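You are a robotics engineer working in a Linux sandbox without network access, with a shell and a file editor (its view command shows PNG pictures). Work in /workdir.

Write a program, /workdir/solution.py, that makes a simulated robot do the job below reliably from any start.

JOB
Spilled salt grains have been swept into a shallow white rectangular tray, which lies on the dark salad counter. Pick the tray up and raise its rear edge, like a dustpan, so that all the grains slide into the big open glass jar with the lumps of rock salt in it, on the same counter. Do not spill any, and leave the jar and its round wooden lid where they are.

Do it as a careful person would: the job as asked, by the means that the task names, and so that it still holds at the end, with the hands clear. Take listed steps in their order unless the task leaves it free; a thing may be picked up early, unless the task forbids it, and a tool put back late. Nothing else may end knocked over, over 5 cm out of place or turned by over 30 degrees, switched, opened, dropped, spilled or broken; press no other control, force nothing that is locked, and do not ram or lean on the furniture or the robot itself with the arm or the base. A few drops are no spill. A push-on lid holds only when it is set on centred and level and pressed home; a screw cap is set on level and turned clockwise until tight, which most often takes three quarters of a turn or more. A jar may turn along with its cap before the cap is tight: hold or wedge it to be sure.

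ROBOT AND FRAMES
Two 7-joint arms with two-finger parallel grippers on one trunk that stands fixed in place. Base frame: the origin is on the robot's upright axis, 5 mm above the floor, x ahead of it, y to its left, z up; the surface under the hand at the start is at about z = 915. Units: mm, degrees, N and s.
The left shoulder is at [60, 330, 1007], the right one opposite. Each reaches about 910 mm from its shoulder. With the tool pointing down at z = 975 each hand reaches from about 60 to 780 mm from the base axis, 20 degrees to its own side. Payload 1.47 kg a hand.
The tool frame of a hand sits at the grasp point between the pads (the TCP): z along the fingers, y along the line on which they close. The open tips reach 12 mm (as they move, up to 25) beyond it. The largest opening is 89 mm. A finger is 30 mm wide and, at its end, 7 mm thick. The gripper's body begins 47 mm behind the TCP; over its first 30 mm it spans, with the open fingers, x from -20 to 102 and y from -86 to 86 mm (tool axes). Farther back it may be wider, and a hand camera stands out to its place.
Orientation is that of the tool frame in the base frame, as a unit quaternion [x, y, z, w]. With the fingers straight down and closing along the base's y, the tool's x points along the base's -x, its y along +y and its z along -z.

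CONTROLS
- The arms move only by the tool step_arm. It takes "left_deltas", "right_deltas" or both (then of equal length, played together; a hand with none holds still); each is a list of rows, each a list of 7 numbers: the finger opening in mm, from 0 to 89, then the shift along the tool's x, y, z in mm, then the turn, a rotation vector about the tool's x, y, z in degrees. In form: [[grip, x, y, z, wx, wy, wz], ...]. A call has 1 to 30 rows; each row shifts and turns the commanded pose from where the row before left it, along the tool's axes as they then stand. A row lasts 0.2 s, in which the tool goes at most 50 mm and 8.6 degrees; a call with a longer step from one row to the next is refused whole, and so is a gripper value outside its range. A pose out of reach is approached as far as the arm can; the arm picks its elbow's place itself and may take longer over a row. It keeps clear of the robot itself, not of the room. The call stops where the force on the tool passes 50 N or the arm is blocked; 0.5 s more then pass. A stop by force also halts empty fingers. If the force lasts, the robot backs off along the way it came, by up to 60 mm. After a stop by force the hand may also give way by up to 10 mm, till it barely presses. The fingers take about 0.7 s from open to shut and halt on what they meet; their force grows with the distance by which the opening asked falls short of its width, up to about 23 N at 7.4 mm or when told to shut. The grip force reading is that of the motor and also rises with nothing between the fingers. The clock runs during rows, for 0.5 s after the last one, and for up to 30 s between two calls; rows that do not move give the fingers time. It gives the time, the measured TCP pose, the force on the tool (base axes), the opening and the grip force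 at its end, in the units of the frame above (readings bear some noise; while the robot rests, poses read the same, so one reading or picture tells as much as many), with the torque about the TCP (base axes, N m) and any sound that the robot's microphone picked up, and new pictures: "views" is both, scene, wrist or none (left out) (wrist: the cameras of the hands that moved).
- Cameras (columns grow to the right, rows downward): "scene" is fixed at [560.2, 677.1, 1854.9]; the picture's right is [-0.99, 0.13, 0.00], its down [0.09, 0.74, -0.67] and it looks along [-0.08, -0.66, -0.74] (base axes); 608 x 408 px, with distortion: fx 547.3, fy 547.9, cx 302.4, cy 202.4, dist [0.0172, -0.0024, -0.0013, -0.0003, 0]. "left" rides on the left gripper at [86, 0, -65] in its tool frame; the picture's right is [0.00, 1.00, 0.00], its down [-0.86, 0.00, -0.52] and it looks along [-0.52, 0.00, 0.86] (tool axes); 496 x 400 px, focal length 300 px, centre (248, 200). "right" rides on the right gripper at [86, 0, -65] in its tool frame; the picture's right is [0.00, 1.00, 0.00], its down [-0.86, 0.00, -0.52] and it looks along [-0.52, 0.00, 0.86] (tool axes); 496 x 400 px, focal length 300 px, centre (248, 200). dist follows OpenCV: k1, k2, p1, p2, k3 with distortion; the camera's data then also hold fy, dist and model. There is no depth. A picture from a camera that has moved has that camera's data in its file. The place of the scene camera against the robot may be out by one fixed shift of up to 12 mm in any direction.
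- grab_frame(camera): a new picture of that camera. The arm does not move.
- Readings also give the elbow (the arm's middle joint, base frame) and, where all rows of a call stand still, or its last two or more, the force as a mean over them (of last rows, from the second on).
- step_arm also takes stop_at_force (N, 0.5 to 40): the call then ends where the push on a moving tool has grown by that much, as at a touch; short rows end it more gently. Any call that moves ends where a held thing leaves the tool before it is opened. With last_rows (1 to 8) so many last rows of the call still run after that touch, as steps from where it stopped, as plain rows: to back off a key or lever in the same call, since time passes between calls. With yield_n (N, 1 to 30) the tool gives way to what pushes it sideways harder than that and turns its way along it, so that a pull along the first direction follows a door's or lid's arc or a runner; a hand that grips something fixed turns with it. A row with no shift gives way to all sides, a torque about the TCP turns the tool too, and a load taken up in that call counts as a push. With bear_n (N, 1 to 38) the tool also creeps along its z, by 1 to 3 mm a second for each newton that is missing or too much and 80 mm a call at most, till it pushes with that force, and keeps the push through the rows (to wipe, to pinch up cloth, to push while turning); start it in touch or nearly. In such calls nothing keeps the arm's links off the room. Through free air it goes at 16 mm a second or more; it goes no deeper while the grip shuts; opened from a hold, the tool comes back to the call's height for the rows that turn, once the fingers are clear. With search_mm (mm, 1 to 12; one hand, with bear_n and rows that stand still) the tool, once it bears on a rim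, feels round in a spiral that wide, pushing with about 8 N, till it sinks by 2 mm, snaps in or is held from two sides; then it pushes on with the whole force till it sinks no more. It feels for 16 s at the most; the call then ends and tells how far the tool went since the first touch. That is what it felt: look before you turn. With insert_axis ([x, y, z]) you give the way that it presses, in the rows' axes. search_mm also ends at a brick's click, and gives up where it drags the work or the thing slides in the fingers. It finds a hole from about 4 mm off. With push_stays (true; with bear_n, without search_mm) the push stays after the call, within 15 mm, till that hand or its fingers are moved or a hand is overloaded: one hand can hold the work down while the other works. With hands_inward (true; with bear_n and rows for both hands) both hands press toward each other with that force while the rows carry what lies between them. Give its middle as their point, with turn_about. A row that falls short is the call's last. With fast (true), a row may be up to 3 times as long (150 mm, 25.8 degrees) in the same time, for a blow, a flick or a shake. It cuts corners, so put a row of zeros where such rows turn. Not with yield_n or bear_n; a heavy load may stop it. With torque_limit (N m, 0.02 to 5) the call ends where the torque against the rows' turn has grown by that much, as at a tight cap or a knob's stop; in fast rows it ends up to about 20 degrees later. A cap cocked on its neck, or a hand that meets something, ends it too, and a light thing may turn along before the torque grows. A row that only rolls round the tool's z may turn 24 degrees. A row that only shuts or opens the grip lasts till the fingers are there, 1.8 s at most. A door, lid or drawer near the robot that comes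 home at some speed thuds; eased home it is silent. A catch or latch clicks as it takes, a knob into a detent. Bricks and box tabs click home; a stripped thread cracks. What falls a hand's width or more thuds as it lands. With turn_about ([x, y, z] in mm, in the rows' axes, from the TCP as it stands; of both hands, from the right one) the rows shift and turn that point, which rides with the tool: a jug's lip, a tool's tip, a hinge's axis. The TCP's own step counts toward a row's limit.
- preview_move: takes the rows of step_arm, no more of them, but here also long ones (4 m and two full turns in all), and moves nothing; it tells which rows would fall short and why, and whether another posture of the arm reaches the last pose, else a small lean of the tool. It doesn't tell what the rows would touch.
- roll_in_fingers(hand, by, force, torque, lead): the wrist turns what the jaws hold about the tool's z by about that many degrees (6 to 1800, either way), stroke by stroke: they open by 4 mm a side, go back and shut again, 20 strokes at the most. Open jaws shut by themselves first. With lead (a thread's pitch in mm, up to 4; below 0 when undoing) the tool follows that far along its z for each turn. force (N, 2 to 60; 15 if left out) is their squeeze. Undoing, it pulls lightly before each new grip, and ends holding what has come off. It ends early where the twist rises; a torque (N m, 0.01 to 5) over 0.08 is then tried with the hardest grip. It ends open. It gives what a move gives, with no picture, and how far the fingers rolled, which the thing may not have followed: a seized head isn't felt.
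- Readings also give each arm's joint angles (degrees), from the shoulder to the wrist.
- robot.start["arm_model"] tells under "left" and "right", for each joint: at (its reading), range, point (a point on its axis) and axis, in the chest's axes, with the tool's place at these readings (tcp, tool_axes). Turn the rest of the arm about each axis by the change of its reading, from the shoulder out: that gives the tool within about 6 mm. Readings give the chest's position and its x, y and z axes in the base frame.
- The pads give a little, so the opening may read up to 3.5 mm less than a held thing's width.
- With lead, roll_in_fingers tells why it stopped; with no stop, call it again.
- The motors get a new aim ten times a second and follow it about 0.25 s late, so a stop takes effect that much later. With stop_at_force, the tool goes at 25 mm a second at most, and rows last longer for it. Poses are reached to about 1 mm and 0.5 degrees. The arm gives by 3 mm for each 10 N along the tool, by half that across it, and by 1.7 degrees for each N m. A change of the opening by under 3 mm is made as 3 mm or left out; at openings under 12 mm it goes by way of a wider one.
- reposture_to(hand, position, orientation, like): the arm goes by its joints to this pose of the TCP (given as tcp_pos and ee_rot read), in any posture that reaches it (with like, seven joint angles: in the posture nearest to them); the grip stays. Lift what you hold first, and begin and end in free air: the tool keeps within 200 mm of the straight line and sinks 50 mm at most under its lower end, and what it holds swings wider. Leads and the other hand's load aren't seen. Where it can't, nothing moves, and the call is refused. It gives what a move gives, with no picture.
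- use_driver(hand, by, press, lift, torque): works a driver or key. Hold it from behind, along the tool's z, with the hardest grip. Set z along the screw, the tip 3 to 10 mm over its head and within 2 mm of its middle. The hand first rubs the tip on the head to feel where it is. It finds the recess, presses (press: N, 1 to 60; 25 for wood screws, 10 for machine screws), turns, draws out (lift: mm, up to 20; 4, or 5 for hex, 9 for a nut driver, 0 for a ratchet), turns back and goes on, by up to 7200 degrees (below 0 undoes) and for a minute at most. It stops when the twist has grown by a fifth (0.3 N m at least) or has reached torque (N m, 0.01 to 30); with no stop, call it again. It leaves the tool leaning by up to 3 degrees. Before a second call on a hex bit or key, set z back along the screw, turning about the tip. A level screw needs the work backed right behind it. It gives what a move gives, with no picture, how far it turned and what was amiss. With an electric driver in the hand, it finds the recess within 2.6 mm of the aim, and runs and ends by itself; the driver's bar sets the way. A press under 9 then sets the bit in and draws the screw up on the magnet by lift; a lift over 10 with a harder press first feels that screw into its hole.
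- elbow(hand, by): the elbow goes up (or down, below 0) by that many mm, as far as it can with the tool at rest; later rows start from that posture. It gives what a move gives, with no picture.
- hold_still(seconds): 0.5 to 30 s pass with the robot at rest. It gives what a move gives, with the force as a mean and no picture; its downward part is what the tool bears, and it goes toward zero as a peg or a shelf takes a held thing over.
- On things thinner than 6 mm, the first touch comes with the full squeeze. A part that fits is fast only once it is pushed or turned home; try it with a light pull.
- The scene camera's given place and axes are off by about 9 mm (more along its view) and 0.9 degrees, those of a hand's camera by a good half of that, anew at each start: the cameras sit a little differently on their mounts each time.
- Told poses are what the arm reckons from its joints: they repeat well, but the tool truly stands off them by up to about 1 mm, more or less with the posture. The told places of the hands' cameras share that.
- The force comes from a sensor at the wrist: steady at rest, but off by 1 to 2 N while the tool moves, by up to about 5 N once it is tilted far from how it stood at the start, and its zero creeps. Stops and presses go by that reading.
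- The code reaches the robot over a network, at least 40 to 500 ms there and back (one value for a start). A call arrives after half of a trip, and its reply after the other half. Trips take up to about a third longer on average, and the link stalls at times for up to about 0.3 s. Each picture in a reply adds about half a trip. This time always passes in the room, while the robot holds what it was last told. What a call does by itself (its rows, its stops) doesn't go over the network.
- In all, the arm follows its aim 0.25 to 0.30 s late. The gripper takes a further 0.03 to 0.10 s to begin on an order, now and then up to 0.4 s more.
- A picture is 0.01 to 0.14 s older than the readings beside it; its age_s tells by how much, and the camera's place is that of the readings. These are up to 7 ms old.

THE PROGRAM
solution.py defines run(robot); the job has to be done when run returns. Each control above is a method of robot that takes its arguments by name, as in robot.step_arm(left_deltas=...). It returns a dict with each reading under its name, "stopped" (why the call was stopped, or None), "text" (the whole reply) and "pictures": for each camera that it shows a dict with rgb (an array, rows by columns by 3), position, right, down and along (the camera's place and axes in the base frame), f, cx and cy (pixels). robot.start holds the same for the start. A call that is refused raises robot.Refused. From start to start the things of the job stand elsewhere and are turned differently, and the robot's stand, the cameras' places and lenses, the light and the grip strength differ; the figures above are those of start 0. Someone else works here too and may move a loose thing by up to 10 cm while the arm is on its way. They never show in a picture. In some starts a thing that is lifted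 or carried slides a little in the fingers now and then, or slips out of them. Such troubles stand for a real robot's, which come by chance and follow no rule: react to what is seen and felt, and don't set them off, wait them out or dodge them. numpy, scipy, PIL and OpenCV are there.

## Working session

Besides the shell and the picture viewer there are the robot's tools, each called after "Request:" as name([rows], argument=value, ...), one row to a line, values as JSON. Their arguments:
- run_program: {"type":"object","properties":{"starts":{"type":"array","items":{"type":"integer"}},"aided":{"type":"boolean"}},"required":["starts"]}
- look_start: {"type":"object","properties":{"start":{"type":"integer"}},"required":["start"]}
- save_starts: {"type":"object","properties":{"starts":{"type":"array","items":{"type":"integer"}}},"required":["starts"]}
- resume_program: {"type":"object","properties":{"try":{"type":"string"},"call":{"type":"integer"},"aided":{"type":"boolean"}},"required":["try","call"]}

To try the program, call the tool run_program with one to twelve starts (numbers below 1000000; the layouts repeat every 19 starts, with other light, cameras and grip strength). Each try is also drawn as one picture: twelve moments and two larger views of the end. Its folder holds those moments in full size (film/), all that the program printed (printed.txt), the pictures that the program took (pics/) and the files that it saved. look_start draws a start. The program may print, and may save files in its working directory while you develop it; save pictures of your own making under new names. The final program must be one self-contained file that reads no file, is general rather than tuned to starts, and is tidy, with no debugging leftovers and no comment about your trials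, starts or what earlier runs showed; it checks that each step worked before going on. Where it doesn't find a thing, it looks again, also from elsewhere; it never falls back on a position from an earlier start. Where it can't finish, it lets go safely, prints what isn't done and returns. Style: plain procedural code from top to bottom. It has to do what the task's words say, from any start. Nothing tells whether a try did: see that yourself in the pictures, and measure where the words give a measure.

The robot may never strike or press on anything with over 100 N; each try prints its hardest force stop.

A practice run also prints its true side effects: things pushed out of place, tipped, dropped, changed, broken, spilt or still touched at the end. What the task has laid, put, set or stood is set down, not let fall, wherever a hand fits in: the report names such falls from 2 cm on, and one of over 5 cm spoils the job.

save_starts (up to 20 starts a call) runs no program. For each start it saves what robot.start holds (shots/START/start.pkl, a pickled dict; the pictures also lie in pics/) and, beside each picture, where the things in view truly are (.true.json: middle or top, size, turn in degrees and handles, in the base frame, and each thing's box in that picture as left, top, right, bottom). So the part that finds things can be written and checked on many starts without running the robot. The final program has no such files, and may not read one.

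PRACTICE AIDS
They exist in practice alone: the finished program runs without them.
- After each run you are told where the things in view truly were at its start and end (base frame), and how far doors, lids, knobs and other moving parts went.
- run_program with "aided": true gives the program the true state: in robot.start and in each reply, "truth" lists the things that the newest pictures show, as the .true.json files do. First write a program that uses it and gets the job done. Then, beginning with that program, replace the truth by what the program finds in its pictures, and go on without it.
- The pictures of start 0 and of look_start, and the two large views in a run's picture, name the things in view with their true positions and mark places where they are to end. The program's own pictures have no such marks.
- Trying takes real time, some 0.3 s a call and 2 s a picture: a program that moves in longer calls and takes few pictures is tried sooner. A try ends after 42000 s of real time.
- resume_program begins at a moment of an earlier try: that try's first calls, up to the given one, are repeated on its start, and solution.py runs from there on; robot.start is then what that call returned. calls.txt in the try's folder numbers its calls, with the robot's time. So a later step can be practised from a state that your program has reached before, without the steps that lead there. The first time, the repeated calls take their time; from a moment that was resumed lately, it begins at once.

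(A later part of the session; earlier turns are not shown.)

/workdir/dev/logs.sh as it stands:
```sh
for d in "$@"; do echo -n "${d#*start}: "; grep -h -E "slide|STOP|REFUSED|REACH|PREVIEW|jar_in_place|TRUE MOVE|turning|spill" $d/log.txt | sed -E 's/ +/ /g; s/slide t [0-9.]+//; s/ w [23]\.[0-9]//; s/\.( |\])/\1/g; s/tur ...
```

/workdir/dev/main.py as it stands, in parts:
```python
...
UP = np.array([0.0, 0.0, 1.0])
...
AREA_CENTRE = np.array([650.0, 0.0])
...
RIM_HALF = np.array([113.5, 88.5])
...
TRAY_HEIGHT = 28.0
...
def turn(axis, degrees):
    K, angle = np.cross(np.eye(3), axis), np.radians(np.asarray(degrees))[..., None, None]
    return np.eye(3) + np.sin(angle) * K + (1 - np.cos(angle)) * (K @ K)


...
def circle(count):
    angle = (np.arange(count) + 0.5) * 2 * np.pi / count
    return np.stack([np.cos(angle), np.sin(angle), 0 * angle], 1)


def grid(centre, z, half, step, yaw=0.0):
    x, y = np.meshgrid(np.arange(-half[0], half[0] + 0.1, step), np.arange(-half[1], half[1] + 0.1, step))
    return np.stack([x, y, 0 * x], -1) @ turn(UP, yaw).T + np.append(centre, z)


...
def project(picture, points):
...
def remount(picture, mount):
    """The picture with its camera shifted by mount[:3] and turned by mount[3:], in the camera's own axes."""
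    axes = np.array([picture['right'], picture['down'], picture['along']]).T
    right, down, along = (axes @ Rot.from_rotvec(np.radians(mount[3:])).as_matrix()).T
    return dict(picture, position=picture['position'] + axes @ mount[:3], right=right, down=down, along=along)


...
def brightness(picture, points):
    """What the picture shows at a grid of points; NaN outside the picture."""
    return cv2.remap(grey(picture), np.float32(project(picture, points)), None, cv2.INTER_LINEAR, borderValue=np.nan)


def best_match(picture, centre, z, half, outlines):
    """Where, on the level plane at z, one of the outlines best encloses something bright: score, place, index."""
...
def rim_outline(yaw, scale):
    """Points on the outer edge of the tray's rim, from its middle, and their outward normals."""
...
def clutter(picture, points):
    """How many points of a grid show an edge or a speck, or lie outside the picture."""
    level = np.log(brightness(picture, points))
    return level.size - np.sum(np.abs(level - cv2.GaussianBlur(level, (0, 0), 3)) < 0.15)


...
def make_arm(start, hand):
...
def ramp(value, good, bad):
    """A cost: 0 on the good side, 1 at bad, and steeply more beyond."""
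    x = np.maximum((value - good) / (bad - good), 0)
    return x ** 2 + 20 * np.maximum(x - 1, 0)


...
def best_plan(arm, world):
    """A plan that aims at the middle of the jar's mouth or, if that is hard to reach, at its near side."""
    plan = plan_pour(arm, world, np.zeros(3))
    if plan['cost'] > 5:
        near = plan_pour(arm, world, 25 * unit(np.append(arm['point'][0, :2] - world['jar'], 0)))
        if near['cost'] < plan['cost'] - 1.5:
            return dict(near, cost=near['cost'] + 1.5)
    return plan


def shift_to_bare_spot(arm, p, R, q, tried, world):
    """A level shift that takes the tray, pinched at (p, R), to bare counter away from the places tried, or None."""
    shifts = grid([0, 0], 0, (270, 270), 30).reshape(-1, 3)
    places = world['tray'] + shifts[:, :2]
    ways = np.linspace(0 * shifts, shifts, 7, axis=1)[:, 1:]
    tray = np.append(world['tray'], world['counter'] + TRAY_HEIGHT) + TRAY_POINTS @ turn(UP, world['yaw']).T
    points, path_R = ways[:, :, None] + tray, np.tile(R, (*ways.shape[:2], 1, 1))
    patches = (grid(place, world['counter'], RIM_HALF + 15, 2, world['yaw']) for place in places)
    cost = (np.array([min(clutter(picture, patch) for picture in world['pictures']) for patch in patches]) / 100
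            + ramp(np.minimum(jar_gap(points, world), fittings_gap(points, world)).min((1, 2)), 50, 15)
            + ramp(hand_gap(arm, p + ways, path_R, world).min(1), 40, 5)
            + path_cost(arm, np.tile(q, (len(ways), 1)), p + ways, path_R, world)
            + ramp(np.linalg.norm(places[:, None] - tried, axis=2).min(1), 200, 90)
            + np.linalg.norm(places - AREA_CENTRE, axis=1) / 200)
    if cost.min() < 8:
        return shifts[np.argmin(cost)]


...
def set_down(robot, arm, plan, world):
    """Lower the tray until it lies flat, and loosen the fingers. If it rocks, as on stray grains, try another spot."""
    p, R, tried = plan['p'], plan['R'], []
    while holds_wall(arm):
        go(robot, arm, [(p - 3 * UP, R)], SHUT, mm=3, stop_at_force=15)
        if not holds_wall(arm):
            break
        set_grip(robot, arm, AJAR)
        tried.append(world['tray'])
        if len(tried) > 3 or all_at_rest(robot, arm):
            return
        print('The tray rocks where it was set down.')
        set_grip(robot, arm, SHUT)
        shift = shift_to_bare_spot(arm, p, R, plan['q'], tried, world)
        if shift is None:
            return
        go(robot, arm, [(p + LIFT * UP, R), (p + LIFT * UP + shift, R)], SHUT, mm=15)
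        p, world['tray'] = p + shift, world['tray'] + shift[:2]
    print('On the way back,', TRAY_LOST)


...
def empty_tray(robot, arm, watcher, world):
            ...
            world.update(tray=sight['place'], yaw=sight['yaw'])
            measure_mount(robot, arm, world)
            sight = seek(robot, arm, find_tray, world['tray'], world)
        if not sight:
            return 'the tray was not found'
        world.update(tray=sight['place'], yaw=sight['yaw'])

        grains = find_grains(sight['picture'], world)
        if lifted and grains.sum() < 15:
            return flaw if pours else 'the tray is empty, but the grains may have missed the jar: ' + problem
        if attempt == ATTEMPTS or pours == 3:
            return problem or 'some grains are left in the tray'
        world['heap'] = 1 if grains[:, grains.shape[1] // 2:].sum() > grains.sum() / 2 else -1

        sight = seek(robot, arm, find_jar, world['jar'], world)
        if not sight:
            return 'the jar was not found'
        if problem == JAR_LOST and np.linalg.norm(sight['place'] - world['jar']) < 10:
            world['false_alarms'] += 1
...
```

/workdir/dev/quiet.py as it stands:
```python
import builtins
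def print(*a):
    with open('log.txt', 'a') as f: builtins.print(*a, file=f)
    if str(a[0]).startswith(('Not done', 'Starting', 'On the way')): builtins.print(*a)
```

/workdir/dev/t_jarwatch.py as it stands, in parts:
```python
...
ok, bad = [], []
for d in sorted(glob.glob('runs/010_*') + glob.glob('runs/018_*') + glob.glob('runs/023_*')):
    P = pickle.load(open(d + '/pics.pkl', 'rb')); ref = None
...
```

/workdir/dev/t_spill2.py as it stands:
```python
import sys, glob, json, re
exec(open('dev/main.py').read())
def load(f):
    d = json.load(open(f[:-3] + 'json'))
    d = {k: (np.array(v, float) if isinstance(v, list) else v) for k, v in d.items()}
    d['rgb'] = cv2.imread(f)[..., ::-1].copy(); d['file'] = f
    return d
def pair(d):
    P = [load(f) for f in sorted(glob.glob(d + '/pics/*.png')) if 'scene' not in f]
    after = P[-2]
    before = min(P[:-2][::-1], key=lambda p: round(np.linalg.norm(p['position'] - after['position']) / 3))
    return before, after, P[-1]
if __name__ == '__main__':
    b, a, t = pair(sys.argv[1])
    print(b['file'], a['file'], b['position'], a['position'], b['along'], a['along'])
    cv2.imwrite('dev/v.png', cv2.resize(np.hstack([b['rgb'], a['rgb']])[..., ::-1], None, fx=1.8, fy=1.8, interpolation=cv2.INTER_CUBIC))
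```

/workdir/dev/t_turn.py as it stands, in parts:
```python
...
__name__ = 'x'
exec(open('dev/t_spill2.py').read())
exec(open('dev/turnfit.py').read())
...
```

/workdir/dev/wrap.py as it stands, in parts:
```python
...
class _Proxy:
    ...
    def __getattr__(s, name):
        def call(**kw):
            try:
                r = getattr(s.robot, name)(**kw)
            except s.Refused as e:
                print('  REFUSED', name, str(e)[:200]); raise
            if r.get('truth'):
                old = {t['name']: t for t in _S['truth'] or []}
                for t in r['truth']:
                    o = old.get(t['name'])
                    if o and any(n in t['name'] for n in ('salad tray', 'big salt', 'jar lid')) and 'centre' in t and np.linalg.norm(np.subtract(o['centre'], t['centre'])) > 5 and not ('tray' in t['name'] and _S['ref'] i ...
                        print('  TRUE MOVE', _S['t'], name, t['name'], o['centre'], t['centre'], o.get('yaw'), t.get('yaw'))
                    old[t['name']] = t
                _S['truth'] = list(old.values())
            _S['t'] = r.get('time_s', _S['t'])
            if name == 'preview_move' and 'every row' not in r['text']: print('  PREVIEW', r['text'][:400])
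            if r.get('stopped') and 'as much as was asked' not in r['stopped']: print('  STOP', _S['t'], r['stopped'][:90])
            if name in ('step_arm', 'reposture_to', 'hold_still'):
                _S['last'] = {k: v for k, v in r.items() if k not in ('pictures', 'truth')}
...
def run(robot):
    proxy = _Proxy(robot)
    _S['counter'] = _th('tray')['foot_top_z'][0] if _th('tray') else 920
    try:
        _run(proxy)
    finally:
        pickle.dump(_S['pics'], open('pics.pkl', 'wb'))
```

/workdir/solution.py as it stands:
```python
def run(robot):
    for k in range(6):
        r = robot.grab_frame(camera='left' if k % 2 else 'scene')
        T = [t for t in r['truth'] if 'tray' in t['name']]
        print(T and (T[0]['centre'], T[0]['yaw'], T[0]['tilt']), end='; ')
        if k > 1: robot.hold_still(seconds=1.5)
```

```bash
cd /workdir && sed -i "s/    if plan\['cost'\] > 5:/    if plan['cost'] > 6.5:/" dev/main.py && cat > dev/t_spot.py <<'EOF'
import sys,pickle,time
__name__='x'
exec(open('dev/t_spill2.py').read())
ims=[];seen=set()
for d in sorted(glob.glob('runs/031_*')+glob.glob('runs/023_*')+glob.glob('runs/024_*'),key=lambda d:(int(d.split('start')[-1])%19,-int(d[5:8]))) if len(sys.argv)<2 else sys.argv[1:]:
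    n=int(d.split('start')[-1])
    if n%19 in seen: continue
    seen.add(n%19)
    st=pickle.load(open(f'shots/{n%19}/start.pkl','rb'))
    tr=json.load(open(f'shots/{n%19}/pics/000_scene.true.json'))['things']
    T,J=[[t for t in tr if k in t['name']][0] for k in ('tray','big salt')]
    fs=sorted(glob.glob(d+'/pics/*.png'))
    k=max(i for i,f in enumerate(fs) if 'scene' in f)
    pics=[load(fs[k]),load(fs[k+1])]
    hand='left' if 'right' in fs[k+1] else 'right'
    world=dict(counter=T['foot_top_z'][0],tray=np.array(T['centre'][:2]),yaw=T['yaw'],jar=np.array(J['centre'][:2]),heap=-1,pictures=pics)
    arm=make_arm(st,hand); P=best_plan(arm,world)
    p=P['p'];tried=[];t0=time.time()
    for _ in range(3):
        tried.append(world['tray'])
        sh=shift_to_bare_spot(arm,p,P['R'],P['q'],tried,world)
        if sh is None: break
        p=p+sh; world['tray']=world['tray']+sh[:2]
    else: tried.append(world['tray'])
    print(n,hand,[t.round().astype(int).tolist() for t in tried],[[int(clutter(pc,grid(t,world['counter'],RIM_HALF+15,2,world['yaw']))) for pc in pics] for t in tried],'%.1f s'%((time.time()-t0)/3))
    G=grid([650,0],world['counter'],(450,560),2.5)
    row=[]
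    for pc in pics[:1]:
        im=cv2.remap(pc['rgb'][...,::-1].copy(),np.float32(project(pc,G)),None,cv2.INTER_LINEAR)
        im=(255*(im/255.)**0.8).astype(np.uint8)
        for t,col in zip(tried,[(255,255,255),(0,255,0),(0,255,255),(255,255,0)]):
            o=(np.sign(circle(4))*np.append(RIM_HALF,0))@turn(UP,world['yaw']).T
            cv2.polylines(im,[np.int32((o[:,:2]+t-G[0,0,:2])/2.5)],True,col,1)
        cv2.circle(im,np.int32((world['jar']-G[0,0,:2])/2.5),35,(0,0,255),1)
        cv2.putText(im,str(n%19),(4,16),0,0.55,(0,255,255),1)
        row.append(im)
    ims.append(np.hstack(row))
ims+=[0*ims[0]]*(-len(ims)%6)
cv2.imwrite('dev/v.png',cv2.resize(np.vstack([np.hstack(ims[k:k+6]) for k in range(0,len(ims),6)]),None,fx=.9,fy=.9,interpolation=cv2.INTER_AREA))
EOF
python3 dev/t_spot.py
```

```text
3800 left [[765, 84], [675, 234], [825, 234], [585, 264]] [[1821, 1498], [0, 395], [5032, 0], [0, 1760]] 0.4 s
3801 right [[874, -22], [664, 8]] [[0, 0], [0, 702]] 0.3 s
3802 left [[777, 149], [627, 59], [777, -1], [627, 209]] [[0, 98], [0, 1023], [9, 324], [0, 618]] 0.4 s
3803 right [[781, 37], [811, 157], [871, 67]] [[1185, 874], [0, 0], [767, 171]] 0.5 s
3804 left [[694, 247], [754, 127], [664, 157], [574, 247]] [[3206, 847], [0, 994], [0, 1718], [0, 1141]] 0.4 s
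3805 left [[761, 356], [731, 86], [581, -124]] [[0, 0], [0, 0], [3, 80]] 0.5 s
3806 left [[670, 228], [820, 228], [640, 78], [490, -192]] [[24, 90], [74, 33], [117, 321], [5242, 0]] 0.5 s
3807 left [[736, 161], [646, 11], [586, 161], [796, 11]] [[3845, 721], [20, 1551], [0, 1308], [543, 24]] 0.5 s
3808 left [[433, -122], [523, 28], [553, -122], [433, -32]] [[135, 12], [1899, 0], [417, 4], [913, 2]] 0.5 s
3809 right [[508, -219], [628, -279], [508, -69], [508, 111]] [[26, 383], [26, 92], [881, 243], [920, 31]] 0.5 s
88 left [[706, -34], [496, -124], [766, 86], [676, 56]] [[1770, 1771], [0, 0], [0, 0], [1, 33]] 0.5 s
89 left [[822, 63], [732, 153], [552, 213]] [[0, 333], [0, 626], [0, 499]] 0.5 s
90 right [[769, -210], [499, -210]] [[1324, 654], [807, 164]] 0.3 s
110 right [[562, 12], [622, -168], [472, -108], [412, 42]] [[3301, 2374], [0, 8], [2, 1474], [342, 2163]] 0.5 s
92 right [[472, 198], [712, 48], [622, 258], [712, 168]] [[1523, 1226], [1991, 0], [1281, 0], [2555, 1]] 0.5 s
112 right [[486, -300], [636, -120], [516, -210], [666, -270]] [[112, 230], [140, 8], [0, 16], [220, 0]] 0.5 s
94 left [[475, 21], [595, -129], [505, -69], [685, -249]] [[3165, 1057], [2773, 0], [3262, 26], [311, 0]] 0.5 s
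```

View /workdir/dev/v.png

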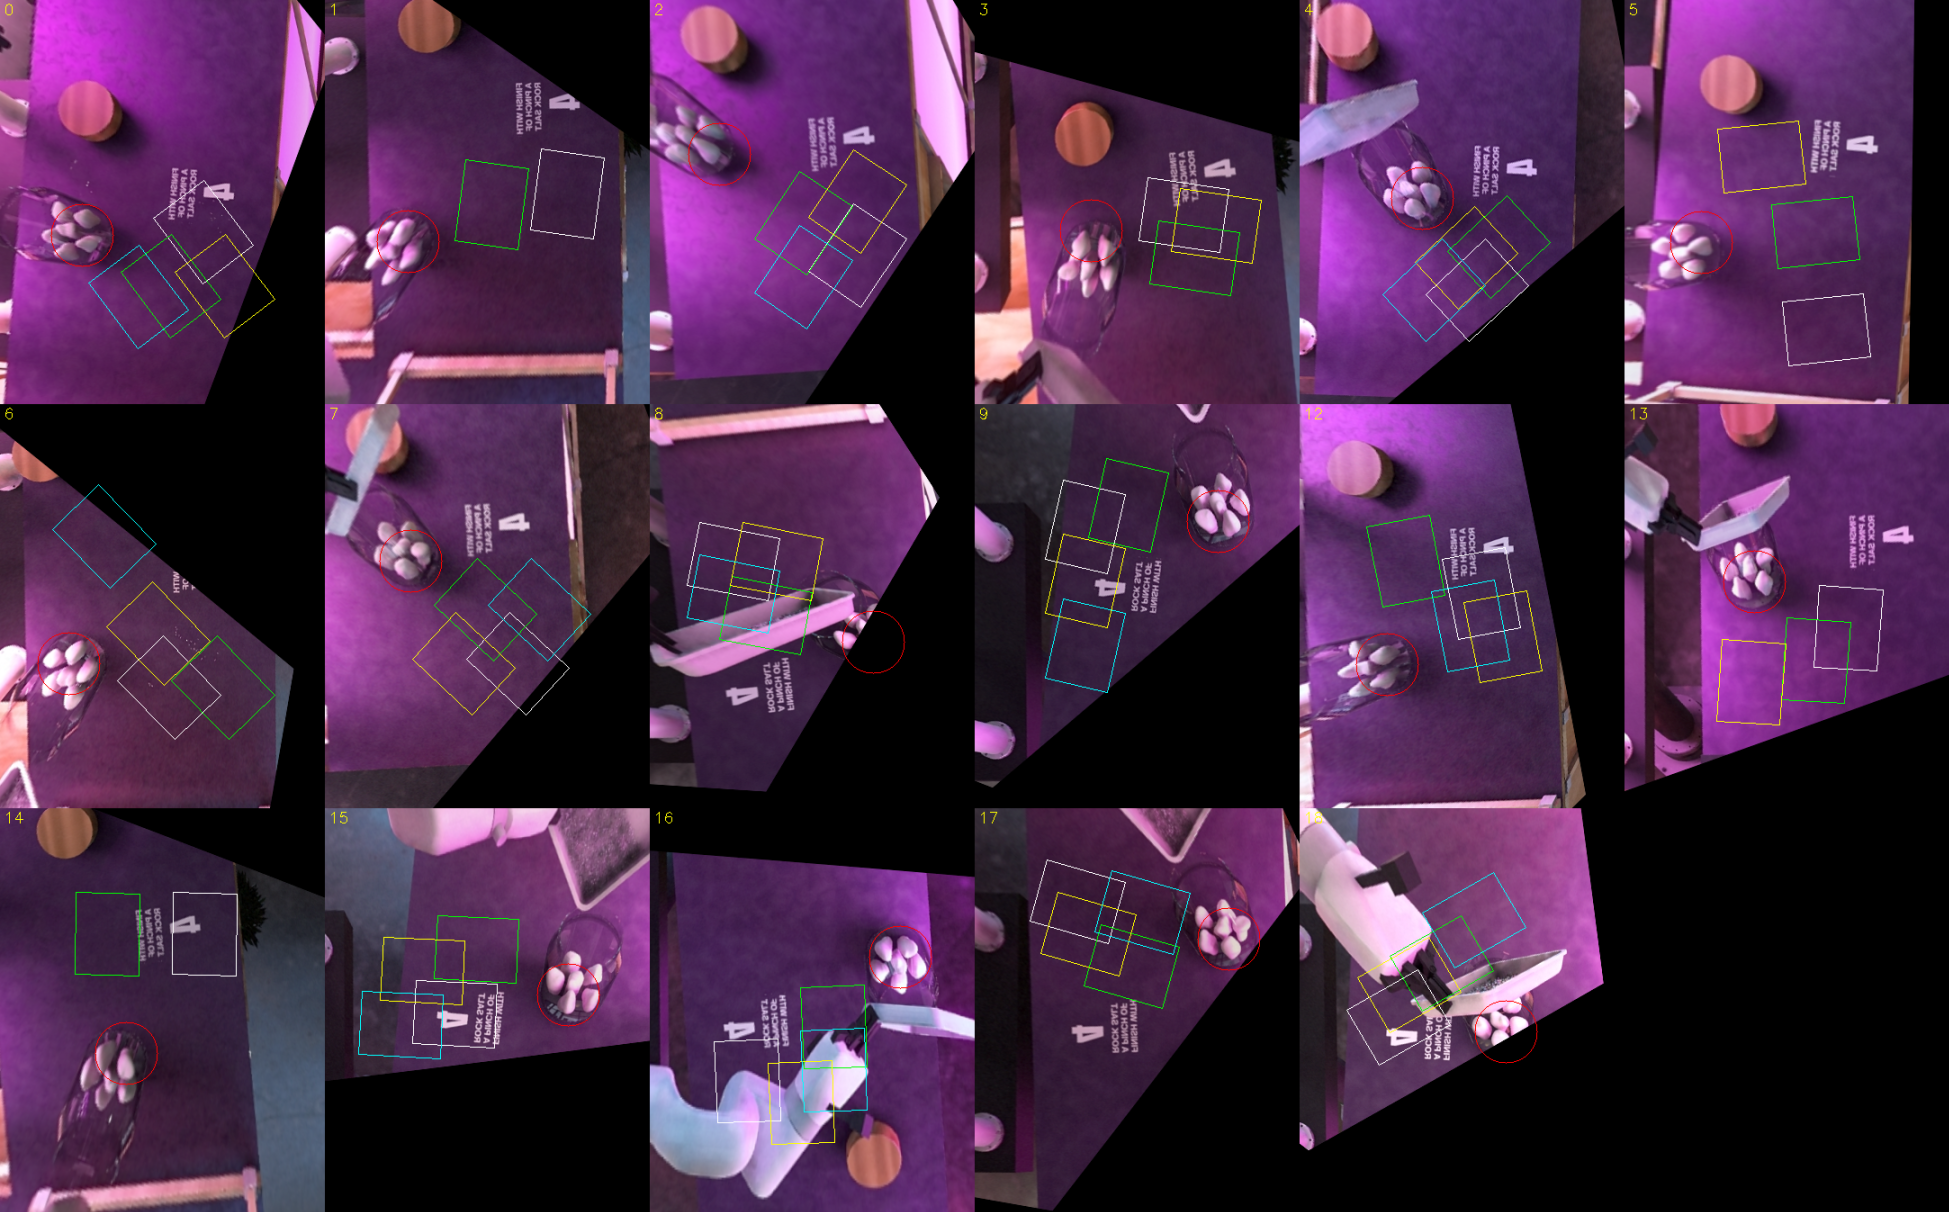

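```bash
cd /workdir && python3 - <<'EOF'
s=open('dev/main.py').read()
def rep(a,b):
    global s
    assert s.count(a)==1,(s.count(a),a)
    s=s.replace(a,b)
rep("""            + np.linalg.norm(places - AREA_CENTRE, axis=1) / 200)""","""            + np.linalg.norm(places - AREA_CENTRE, axis=1) / 200 + ramp(np.abs(places - AREA_CENTRE)[:, 0], 70, 125))""")
rep("""        if len(tried) > 3 or all_at_rest(robot, arm):""","""        if len(tried) == 3 or all_at_rest(robot, arm):""")
rep("""        if lifted and grains.sum() < 15:
            return flaw if pours else 'the tray is empty, but the grains may have missed the jar: ' + problem
""","""        if pours and grains.sum() < 15:
            return flaw if all_at_rest(robot, arm) else 'the tray does not lie still'
        if lifted and grains.sum() < 15:
            return 'the tray is empty, but the grains may have missed the jar: ' + problem
""")
open('dev/main.py','w').write(s)
EOF
awk 'length>120' dev/main.py; python3 dev/t_spot.py | sed 's/\]\] \[\[.*//' 
cat > dev/hrock.py <<'EOF'


_rest, _n = all_at_rest, [0]
def all_at_rest(robot, arm):
    _n[0] += 1
    return _rest(robot, arm) and _n[0] > 1
EOF
cat dev/main.py dev/hrock.py dev/wrap.py dev/quiet.py > solution.py
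```

```text
3800 left [[765, 84], [675, 234], [765, 204], [585, 264
3801 right [[874, -22], [664, 8
3802 left [[777, 149], [627, 59], [627, 209], [747, 29
3803 right [[781, 37], [781, 127
3804 left [[694, 247], [754, 127], [664, 157], [574, 247
3805 left [[761, 356], [731, 86], [581, -124
3806 left [[670, 228], [640, 78], [730, 138], [760, 228
3807 left [[736, 161], [646, 11], [586, 161], [736, 41
3808 left [[433, -122], [553, 58], [553, -122], [553, -32
3809 right [[508, -219], [628, -279], [538, -129], [538, 81
88 left [[706, -34], [736, 86], [736, 236
89 left [[822, 63], [732, 153], [582, 183
90 right [[769, -210], [529, -270
110 right [[562, 12], [622, -168], [712, -258
92 right [[472, 198], [712, 48], [622, 258], [712, 168
112 right [[486, -300], [636, -120], [576, -270], [666, -240
94 left [[475, 21], [595, -129], [565, -249
```

Request:
run_program(starts=[41,86,89,3806,88,3807], aided=true)

```text
start 41: the program ran to its end; ended at 136 s after 85 calls; force stops 0; side effects: none; picture: runs/049_start41/film.png
truly, at the start (base frame, mm): shallow salad tray middle [781.0, 37.0, 933.0], turned -172.0 degrees; big salt jar middle [524.0, 82.0, 1006.0], turned 101.0 degrees; rock salt lump middle [472.0, 89.0, 952.0], turned 151.0 degrees
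truly, at the end (base frame, mm): shallow salad tray middle [784.0, 128.0, 933.0], turned -172.0 degrees; big salt jar middle [524.0, 82.0, 1006.0], turned 101.0 degrees; rock salt lump middle [562.0, 46.0, 952.0], turned -109.0 degrees; rock salt lump middle [570.0, 106.0, 952.0], turned -59.0 degrees; rock salt lump middle [525.0, 82.0, 952.0], turned -9.0 degrees; rock salt lump middle [501.0, 35.0, 952.0], turned -159.0 degrees; rock salt lump middle [515.0, 134.0, 952.0], turned 101.0 degrees; rock salt lump middle [472.0, 89.0, 952.0], turned 151.0 degrees; wooden jar lid middle [509.0, -248.0, 940.0], turned 86.0 degrees

start 86: the program ran to its end; ended at 136 s after 77 calls; force stops 0; side effects: none; picture: runs/049_start86/film.png
truly, at the start (base frame, mm): shallow salad tray middle [549.0, -32.0, 939.0], turned 122.0 degrees; big salt jar middle [869.0, -26.0, 1013.0], turned -14.0 degrees
truly, at the end (base frame, mm): shallow salad tray middle [604.0, -86.0, 939.0], turned 124.0 degrees; big salt jar middle [869.0, -26.0, 1013.0], turned -14.0 degrees; rock salt lump middle [820.0, -44.0, 958.0], turned 136.0 degrees; rock salt lump middle [835.0, 15.0, 958.0], turned 86.0 degrees; rock salt lump middle [871.0, -78.0, 958.0], turned -174.0 degrees; rock salt lump middle [868.0, -27.0, 958.0], turned -124.0 degrees; rock salt lump middle [897.0, 19.0, 958.0], turned 36.0 degrees; rock salt lump middle [920.0, -39.0, 958.0], turned -14.0 degrees
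On the way back, the tray slipped out of the fingers

start 89: the program ran to its end; ended at 147 s after 80 calls; force stops 0; side effects: none; picture: runs/049_start89/film.png
truly, at the start (base frame, mm): shallow salad tray middle [822.0, 63.0, 943.0], turned 94.0 degrees; big salt jar middle [562.0, -67.0, 1016.0], turned -105.0 degrees; rock salt lump middle [510.0, -68.0, 962.0], turned 95.0 degrees
truly, at the end (base frame, mm): shallow salad tray middle [729.0, 152.0, 943.0], turned 94.0 degrees; big salt jar middle [562.0, -67.0, 1016.0], turned -105.0 degrees; rock salt lump middle [603.0, -35.0, 962.0], turned -5.0 degrees; rock salt lump middle [544.0, -18.0, 962.0], turned 45.0 degrees; rock salt lump middle [561.0, -66.0, 962.0], turned 145.0 degrees; rock salt lump middle [606.0, -96.0, 962.0], turned -55.0 degrees; rock salt lump middle [510.0, -68.0, 962.0], turned 95.0 degrees; rock salt lump middle [548.0, -118.0, 962.0], turned -105.0 degrees

start 3806: the program ran to its end; ended at 133 s after 74 calls; force stops 0; side effects: none; picture: runs/049_start3806/film.png
truly, at the start (base frame, mm): shallow salad tray middle [670.0, 228.0, 927.0], turned 46.0 degrees; big salt jar middle [390.0, 162.0, 1001.0], turned 0.0 degrees; wooden jar lid middle [330.0, -426.0, 934.0], turned 91.0 degrees; rock salt lump middle [346.0, 190.0, 946.0], turned 99.0 degrees; rock salt lump middle [350.0, 127.0, 946.0], turned 150.0 degrees; rock salt lump middle [389.0, 163.0, 946.0], turned -111.0 degrees; rock salt lump middle [405.0, 214.0, 946.0], turned 50.0 degrees
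truly, at the end (base frame, mm): shallow salad tray middle [665.0, 217.0, 927.0], turned 46.0 degrees; big salt jar middle [390.0, 162.0, 1001.0], turned 0.0 degrees; rock salt lump middle [442.0, 163.0, 946.0], turned 0.0 degrees; rock salt lump middle [405.0, 214.0, 946.0], turned 50.0 degrees; rock salt lump middle [389.0, 163.0, 946.0], turned -111.0 degrees; rock salt lump middle [403.0, 114.0, 946.0], turned -160.0 degrees; rock salt lump middle [346.0, 190.0, 946.0], turned 99.0 degrees; rock salt lump middle [350.0, 127.0, 946.0], turned 150.0 degrees; wooden jar lid middle [330.0, -426.0, 934.0], turned 91.0 degrees
On the way back, the tray slipped out of the fingers

start 88: the program ran to its end; ended at 143 s after 77 calls; force stops 0; side effects: none; picture: runs/049_start88/film.png
truly, at the start (base frame, mm): shallow salad tray middle [706.0, -34.0, 937.0], turned -101.0 degrees; big salt jar middle [443.0, 164.0, 1010.0], turned 176.0 degrees; rock salt lump middle [390.0, 168.0, 956.0], turned 176.0 degrees; rock salt lump middle [423.0, 115.0, 956.0], turned -134.0 degrees; rock salt lump middle [432.0, 215.0, 956.0], turned 16.0 degrees; rock salt lump middle [444.0, 165.0, 956.0], turned 66.0 degrees; rock salt lump middle [483.0, 129.0, 956.0], turned -84.0 degrees; rock salt lump middle [488.0, 191.0, 956.0], turned -34.0 degrees
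truly, at the end (base frame, mm): shallow salad tray middle [735.0, 85.0, 937.0], turned -101.0 degrees; big salt jar middle [443.0, 164.0, 1010.0], turned 176.0 degrees; rock salt lump middle [483.0, 129.0, 956.0], turned -84.0 degrees; rock salt lump middle [488.0, 191.0, 956.0], turned -34.0 degrees; rock salt lump middle [444.0, 165.0, 956.0], turned 66.0 degrees; rock salt lump middle [423.0, 115.0, 956.0], turned -134.0 degrees; rock salt lump middle [432.0, 215.0, 956.0], turned 16.0 degrees; rock salt lump middle [390.0, 168.0, 956.0], turned 176.0 degrees

start 3807: the program ran to its end; ended at 316 s after 181 calls; force stops 0; side effects: none; picture: runs/049_start3807/film.png
truly, at the start (base frame, mm): shallow salad tray middle [736.0, 161.0, 925.0], turned 43.0 degrees; big salt jar middle [439.0, -124.0, 999.0], turned -63.0 degrees; rock salt lump middle [393.0, -100.0, 944.0], turned 87.0 degrees; rock salt lump middle [402.0, -161.0, 944.0], turned 137.0 degrees; rock salt lump middle [438.0, -125.0, 944.0], turned -173.0 degrees; rock salt lump middle [448.0, -72.0, 944.0], turned 37.0 degrees; rock salt lump middle [463.0, -172.0, 944.0], turned -63.0 degrees; rock salt lump middle [492.0, -116.0, 944.0], turned -13.0 degrees
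truly, at the end (base frame, mm): shallow salad tray middle [647.0, 11.0, 925.0], turned 43.0 degrees; big salt jar middle [439.0, -124.0, 999.0], turned -63.0 degrees; rock salt lump middle [492.0, -116.0, 944.0], turned -13.0 degrees; rock salt lump middle [448.0, -72.0, 944.0], turned 37.0 degrees; rock salt lump middle [438.0, -125.0, 944.0], turned -173.0 degrees; rock salt lump middle [463.0, -172.0, 944.0], turned -63.0 degrees; rock salt lump middle [393.0, -100.0, 944.0], turned 87.0 degrees; rock salt lump middle [402.0, -161.0, 944.0], turned 137.0 degrees; wooden jar lid middle [364.0, -422.0, 932.0], turned 87.0 degrees
Starting over: the tray is not seen in its place
Starting over: the tray is not seen in its place
Starting over: the tray is not seen in its place
Starting over: the tray is not seen in its place
Starting over: the tray is not seen in its place
Starting over: the tray is not seen in its place
```

```bash
cd /workdir && cp dev/main.py solution.py; bash dev/logs.sh runs/049_*; grep -h -E "rest|shift" runs/049_*/log.txt | tr '\n' ';'; echo; grep -E "plan|seek find_tray|Start|mount" runs/049_start3807/log.txt | cut -c1-70; python3 - <<'EOF'
import pickle,cv2,numpy as np
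P=pickle.load(open('runs/049_start3807/pics.pkl','rb'))
A=[(i,x) for i,x in enumerate(P) if x[1]=='left' and x[0] in('jar_in_place','approach','watch')]
print([(i,x[0],round(x[2]['position'][2])) for i,x in A])
ims=[x[2]['rgb'][...,::-1] for i,x in A]
ims=ims[:2]+ims[-2:]
cv2.imwrite('dev/v.png',np.hstack(ims))
EOF
```

```text
3806: -0.72|-0.11|-0.51|  [-2 2 4] tilt 46 46 h 368|-0.54|  [-10 3 2] tilt 101 104 h 372|  [-12 1 3] tilt 18 15 h 355| STOP 118.7 stopped in row 5 (left hand): the held thing lef|  [ 11 -14 50] tilt 0 3 h 85 w 0.0|spill 2|
3807: -0.34|-0.35|-0.41|-0.57|  [-2 -1 4] tilt 4 1 h 88|  [0 0 1] tilt 1 1 h 32|spill 1|
41: -0.59|  [-5 1 4] tilt 19 15 h 333|-0.31|  [-9 1 8] tilt 11 15 h 317|-0.49|-0.32|  [-9 1 4] tilt 69 75 h 360|  [-14 0 8] tilt 25 16 h 365|  [-16 1 9] tilt 14 0 h 95|  [-4 1 4] tilt 2 1 h 38|  [-5 1 2] tilt 7 2 h 81|  [ 0 1 -0] tilt 1 0 h 39|spill 44|
86: -0.74|  [-4 -0 2] tilt 3 0 h 309|-0.53|  [-8 -0 4] tilt 11 15 h 319|-0.35|-0.41|  [-7 1 1] tilt 99 104 h 350| PREVIEW right hand would fall short: row 11 (row 11: the ar|  [-12 -1 1] tilt 10 0 h 322|  [-5 -0 -2] tilt 1 1 h 34| STOP 122.8 stopped in row 12 (right hand): the held thing l|  [-43 -37 25] tilt 0 2 h 88 w 0.0|spill 0|
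88: -0.60|-0.69|-0.69|-0.68| PREVIEW left hand would fall short: row 4, 5, 6, 7, 8, 9 (r|spill 0|
89:   [-4 -0 8] tilt 1 1 h 95|-0.44|-0.31|-0.65|-0.61|  [-8 0 5] tilt 72 75 h 395|  [-15 -1 6] tilt 22 15 h 350|  [-10 -1 7] tilt 0 1 h 44|spill 3|
rest False;shift [ -30. -150.    0.];rest True;rest False;shift [ -90. -150.    0.];rest True;rest True;rest False;shift [ 0. 90.  0.];rest True;rest True;rest False;shift [120. -90.   0.];rest True;rest False;shift [ 30. 120.   0.];rest True;rest True;rest False;shift [-90.  90.   0.];rest True;rest True;
plan left 2.9 ('+y', -0.5, 0, 1)
plan right 3.4 ('-x', -0.5, -15, 1)
seek find_tray left [-7.6 -2.6] yaw -0.3 scale 0.983 t 11.7
mount [-3.6 -3.8 -0.8  0.4 -0.2 -0. ] n 5 miss 0.9 z err 0.0
seek find_tray left [-0.4 -0.6] yaw -0.2 scale 0.995 t 38.9
plan left 2.0 ('+y', 0, 28, -1)
Starting over: the tray is not seen in its place
seek find_tray left [-0.2 -0.6] yaw -0.2 scale 0.996 t 62.6
plan left 2.0 ('+y', 0, 28, -1)
Starting over: the tray is not seen in its place
seek find_tray left [-0.  -0.3] yaw -0.2 scale 0.996 t 88.0
plan left 2.0 ('+y', 0, 28, -1)
Starting over: the tray is not seen in its place
seek find_tray left [-0.1 -0.3] yaw -0.2 scale 0.995 t 113.3
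plan left 2.0 ('+y', 0, 28, -1)
Starting over: the tray is not seen in its place
seek find_tray left [-0.1 -0.6] yaw -0.3 scale 0.995 t 137.8
plan left 2.0 ('+y', 0, 28, -1)
Starting over: the tray is not seen in its place
seek find_tray left [-0.  -0.5] yaw -0.2 scale 0.995 t 163.4
plan left 2.0 ('+y', 0, 28, -1)
Starting over: the tray is not seen in its place
seek find_tray left [-0.1 -0.4] yaw -0.2 scale 0.996 t 187.0
plan left 2.0 ('+y', 0.5, 15, -1)
seek find_tray left [-1.   0.3] yaw -0.8 scale 0.996 t 313.2
[(12, 'jar_in_place', 1183), (13, 'jar_in_place', 1081), (20, 'jar_in_place', 1184), (21, 'jar_in_place', 1080), (28, 'jar_in_place', 1183), (29, 'jar_in_place', 1081), (36, 'jar_in_place', 1182), (37, 'jar_in_place', 1082), (44, 'jar_in_place', 1182), (45, 'jar_in_place', 1081), (52, 'jar_in_place', 1183), (53, 'jar_in_place', 1081), (60, 'jar_in_place', 1178), (61, 'jar_in_place', 1072)]
```

View /workdir/dev/v.png

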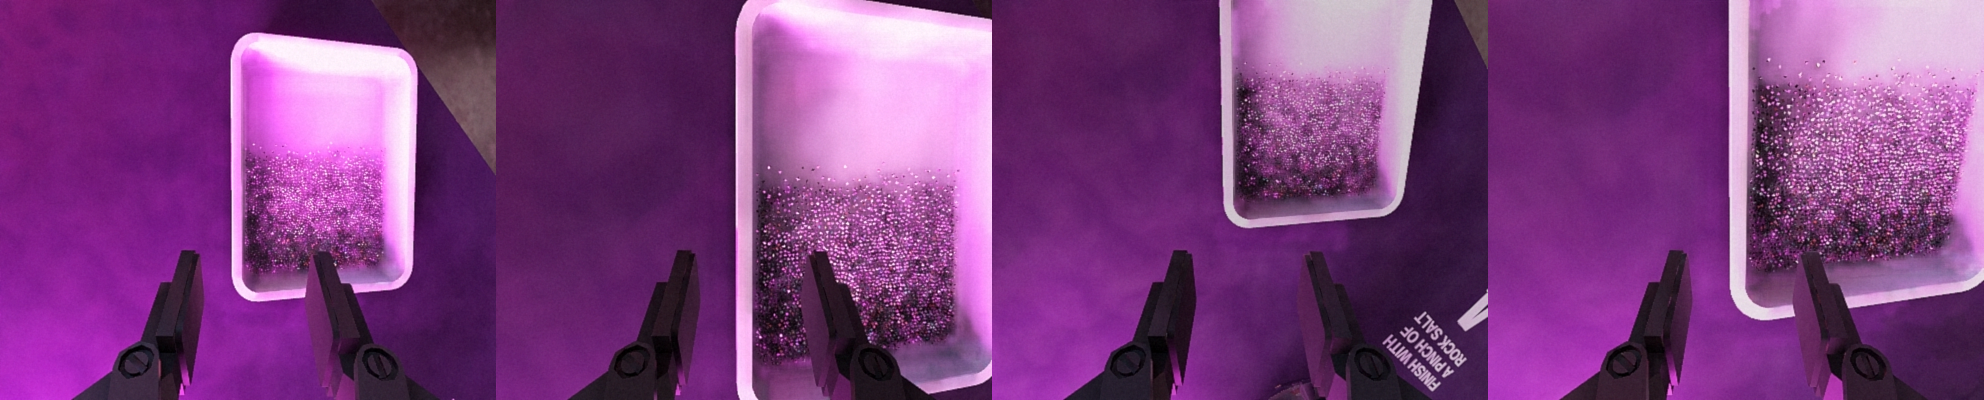

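```bash
cd /workdir && cat > dev/t_inplace.py <<'EOF'
import pickle,glob,os,re,sys
os.environ['OMP_NUM_THREADS'] = os.environ['OPENBLAS_NUM_THREADS'] = '1'
exec(open('dev/main.py').read())
def collect():
    D=[]
    for d in sorted(glob.glob('runs/*')):
        if not os.path.exists(d+'/pics.pkl') or int(d[5:8])<17: continue
        log=open(d+'/log.txt').read() if os.path.exists(d+'/log.txt') else open(d+'/printed.txt').read()
        m=re.findall(r'mount \[(.*?)\]',log)
        if len(m)!=1: continue
        mount=np.array(m[0].split(),float); seen=set()
        for x in pickle.load(open(d+'/pics.pkl','rb')):
            if x[1]=='scene' or not x[3] or not x[4]: continue
            if abs(x[4][x[1]+'_grip_width']-44)>3: continue
            T=[t for t in x[3] if 'salad tray' in t['name']][0]
            key=tuple((x[2]['position']/15).round())
            if key in seen: continue
            seen.add(key)
            D.append((d[5:],remount(x[2],mount),dict(counter=T['foot_top_z'][0],tray=np.array(T['centre'][:2]),yaw=T['yaw'])))
    return D
def scores(picture,world):
    z=world['counter']+TRAY_HEIGHT
    here=best_match(picture,world['tray'],z,(5,5),[rim_outline(world['yaw']+a,1) for a in(-2,0,2)])[0]
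    around=best_match(picture,world['tray'],z,(120,120),[rim_outline(world['yaw']+a,1) for a in range(-90,90,4)])[0]
    vis=np.isfinite(brightness(picture,(np.append(world['tray'],z)+rim_outline(world['yaw'],1.05)[0])[None])).mean()
    return here/around,here/max(vis,.01),vis
def f(k):
    n,pic,w=D[k]; rng=np.random.default_rng(k); out=[scores(pic,w)]
    for r in (15,30,60,100):
        a=rng.uniform(0,7); out.append(scores(pic,dict(w,tray=w['tray']+r*np.array([np.cos(a),np.sin(a)]))))
    return out
if __name__=='__main__':
    D=collect()
    from multiprocessing import Pool
    with Pool(2) as p: S=np.array(p.map(f,range(len(D))))
    np.save('dev/inplace.npy',S); print(len(D))
    for j,name in enumerate(('ratio','norm','vis')):
        print(name,'true lowest',np.sort(S[:,0,j])[:10].round(2))
        for i,r in enumerate((15,30,60,100)): print('   shifted',r,'pct 50/75/90/100',np.percentile(S[:,i+1,j],[50,75,90,100]).round(2))
    for k in np.argsort(S[:,0,0])[:6]: print(D[k][0],S[k,0].round(2))
    for k in np.argsort(S[:,0,1])[:6]: print(D[k][0],S[k,0].round(2))
EOF
python3 dev/t_inplace.py; python3 - <<'EOF'
import pickle,cv2,numpy as np
P=pickle.load(open('runs/049_start41/pics.pkl','rb'))
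print([(i,x[0],x[1]) for i,x in enumerate(P)][14:])
S=[x[2]['rgb'][...,::-1] for x in P if x[1]=='scene'][-3:]
W=[x[2]['rgb'][::-1,::-1,::-1] for x in P if x[1]=='left'][-2:]+[P[-5][2]['rgb'][...,::-1]]
cv2.imwrite('dev/v.png',np.vstack([np.hstack(S),cv2.resize(np.hstack(W),(1824,490))]))
EOF
```

```text
88
ratio true lowest [0.8  0.82 0.96 0.97 0.97 0.99 1.   1.   1.   1.  ]
   shifted 15 pct 50/75/90/100 [0.6  0.8  0.86 0.96]
   shifted 30 pct 50/75/90/100 [0.29 0.46 0.6  0.79]
   shifted 60 pct 50/75/90/100 [0.12 0.24 0.43 0.66]
   shifted 100 pct 50/75/90/100 [0.12 0.21 0.29 0.53]
norm true lowest [0.44 0.45 0.46 0.5  0.54 0.56 0.58 0.59 0.63 0.63]
   shifted 15 pct 50/75/90/100 [0.44 0.54 0.64 0.78]
   shifted 30 pct 50/75/90/100 [0.22 0.32 0.41 0.54]
   shifted 60 pct 50/75/90/100 [0.09 0.21 0.31 0.47]
   shifted 100 pct 50/75/90/100 [0.1  0.17 0.23 0.39]
vis true lowest [0.26 0.33 0.34 0.35 0.36 0.36 0.36 0.36 0.37 0.37]
   shifted 15 pct 50/75/90/100 [0.68 0.89 1.   1.  ]
   shifted 30 pct 50/75/90/100 [0.67 0.78 1.   1.  ]
   shifted 60 pct 50/75/90/100 [0.59 0.82 1.   1.  ]
   shifted 100 pct 50/75/90/100 [0.5  0.77 1.   1.  ]
049_start3807 [0.8  0.66 0.26]
018_start76 [0.82 0.45 0.53]
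049_start89 [0.96 0.46 0.58]
023_start94 [0.97 0.44 0.61]
018_start78 [0.97 0.5  0.37]
049_start41 [0.99 0.64 0.45]
023_start94 [0.97 0.44 0.61]
018_start76 [0.82 0.45 0.53]
049_start89 [0.96 0.46 0.58]
018_start78 [0.97 0.5  0.37]
023_start88 [1.04 0.54 0.7 ]
018_start83 [1.   0.56 0.39]
[(14, 'shut', 'right'), (15, 'watch', 'scene'), (16, 'watch', 'left'), (17, 'slid', 'right'), (18, 'watch', 'scene'), (19, 'watch', 'left'), (20, 'slid', 'right'), (21, 'watch', 'scene'), (22, 'watch', 'left'), (23, 'watch', 'scene'), (24, 'watch', 'left'), (25, 'slid', 'right'), (26, 'slid', 'right'), (27, 'slid', 'right'), (28, 'slid', 'right'), (29, 'all_at_rest', 'right'), (30, 'all_at_rest', 'right'), (31, 'all_at_rest', 'right'), (32, 'slid', 'right'), (33, 'slid', 'right'), (34, 'all_at_rest', 'right'), (35, 'all_at_rest', 'right'), (36, 'all_at_rest', 'right'), (37, 'all_at_rest', 'right'), (38, 'seek', 'right'), (39, 'all_at_rest', 'right'), (40, 'all_at_rest', 'right'), (41, 'all_at_rest', 'right')]
```

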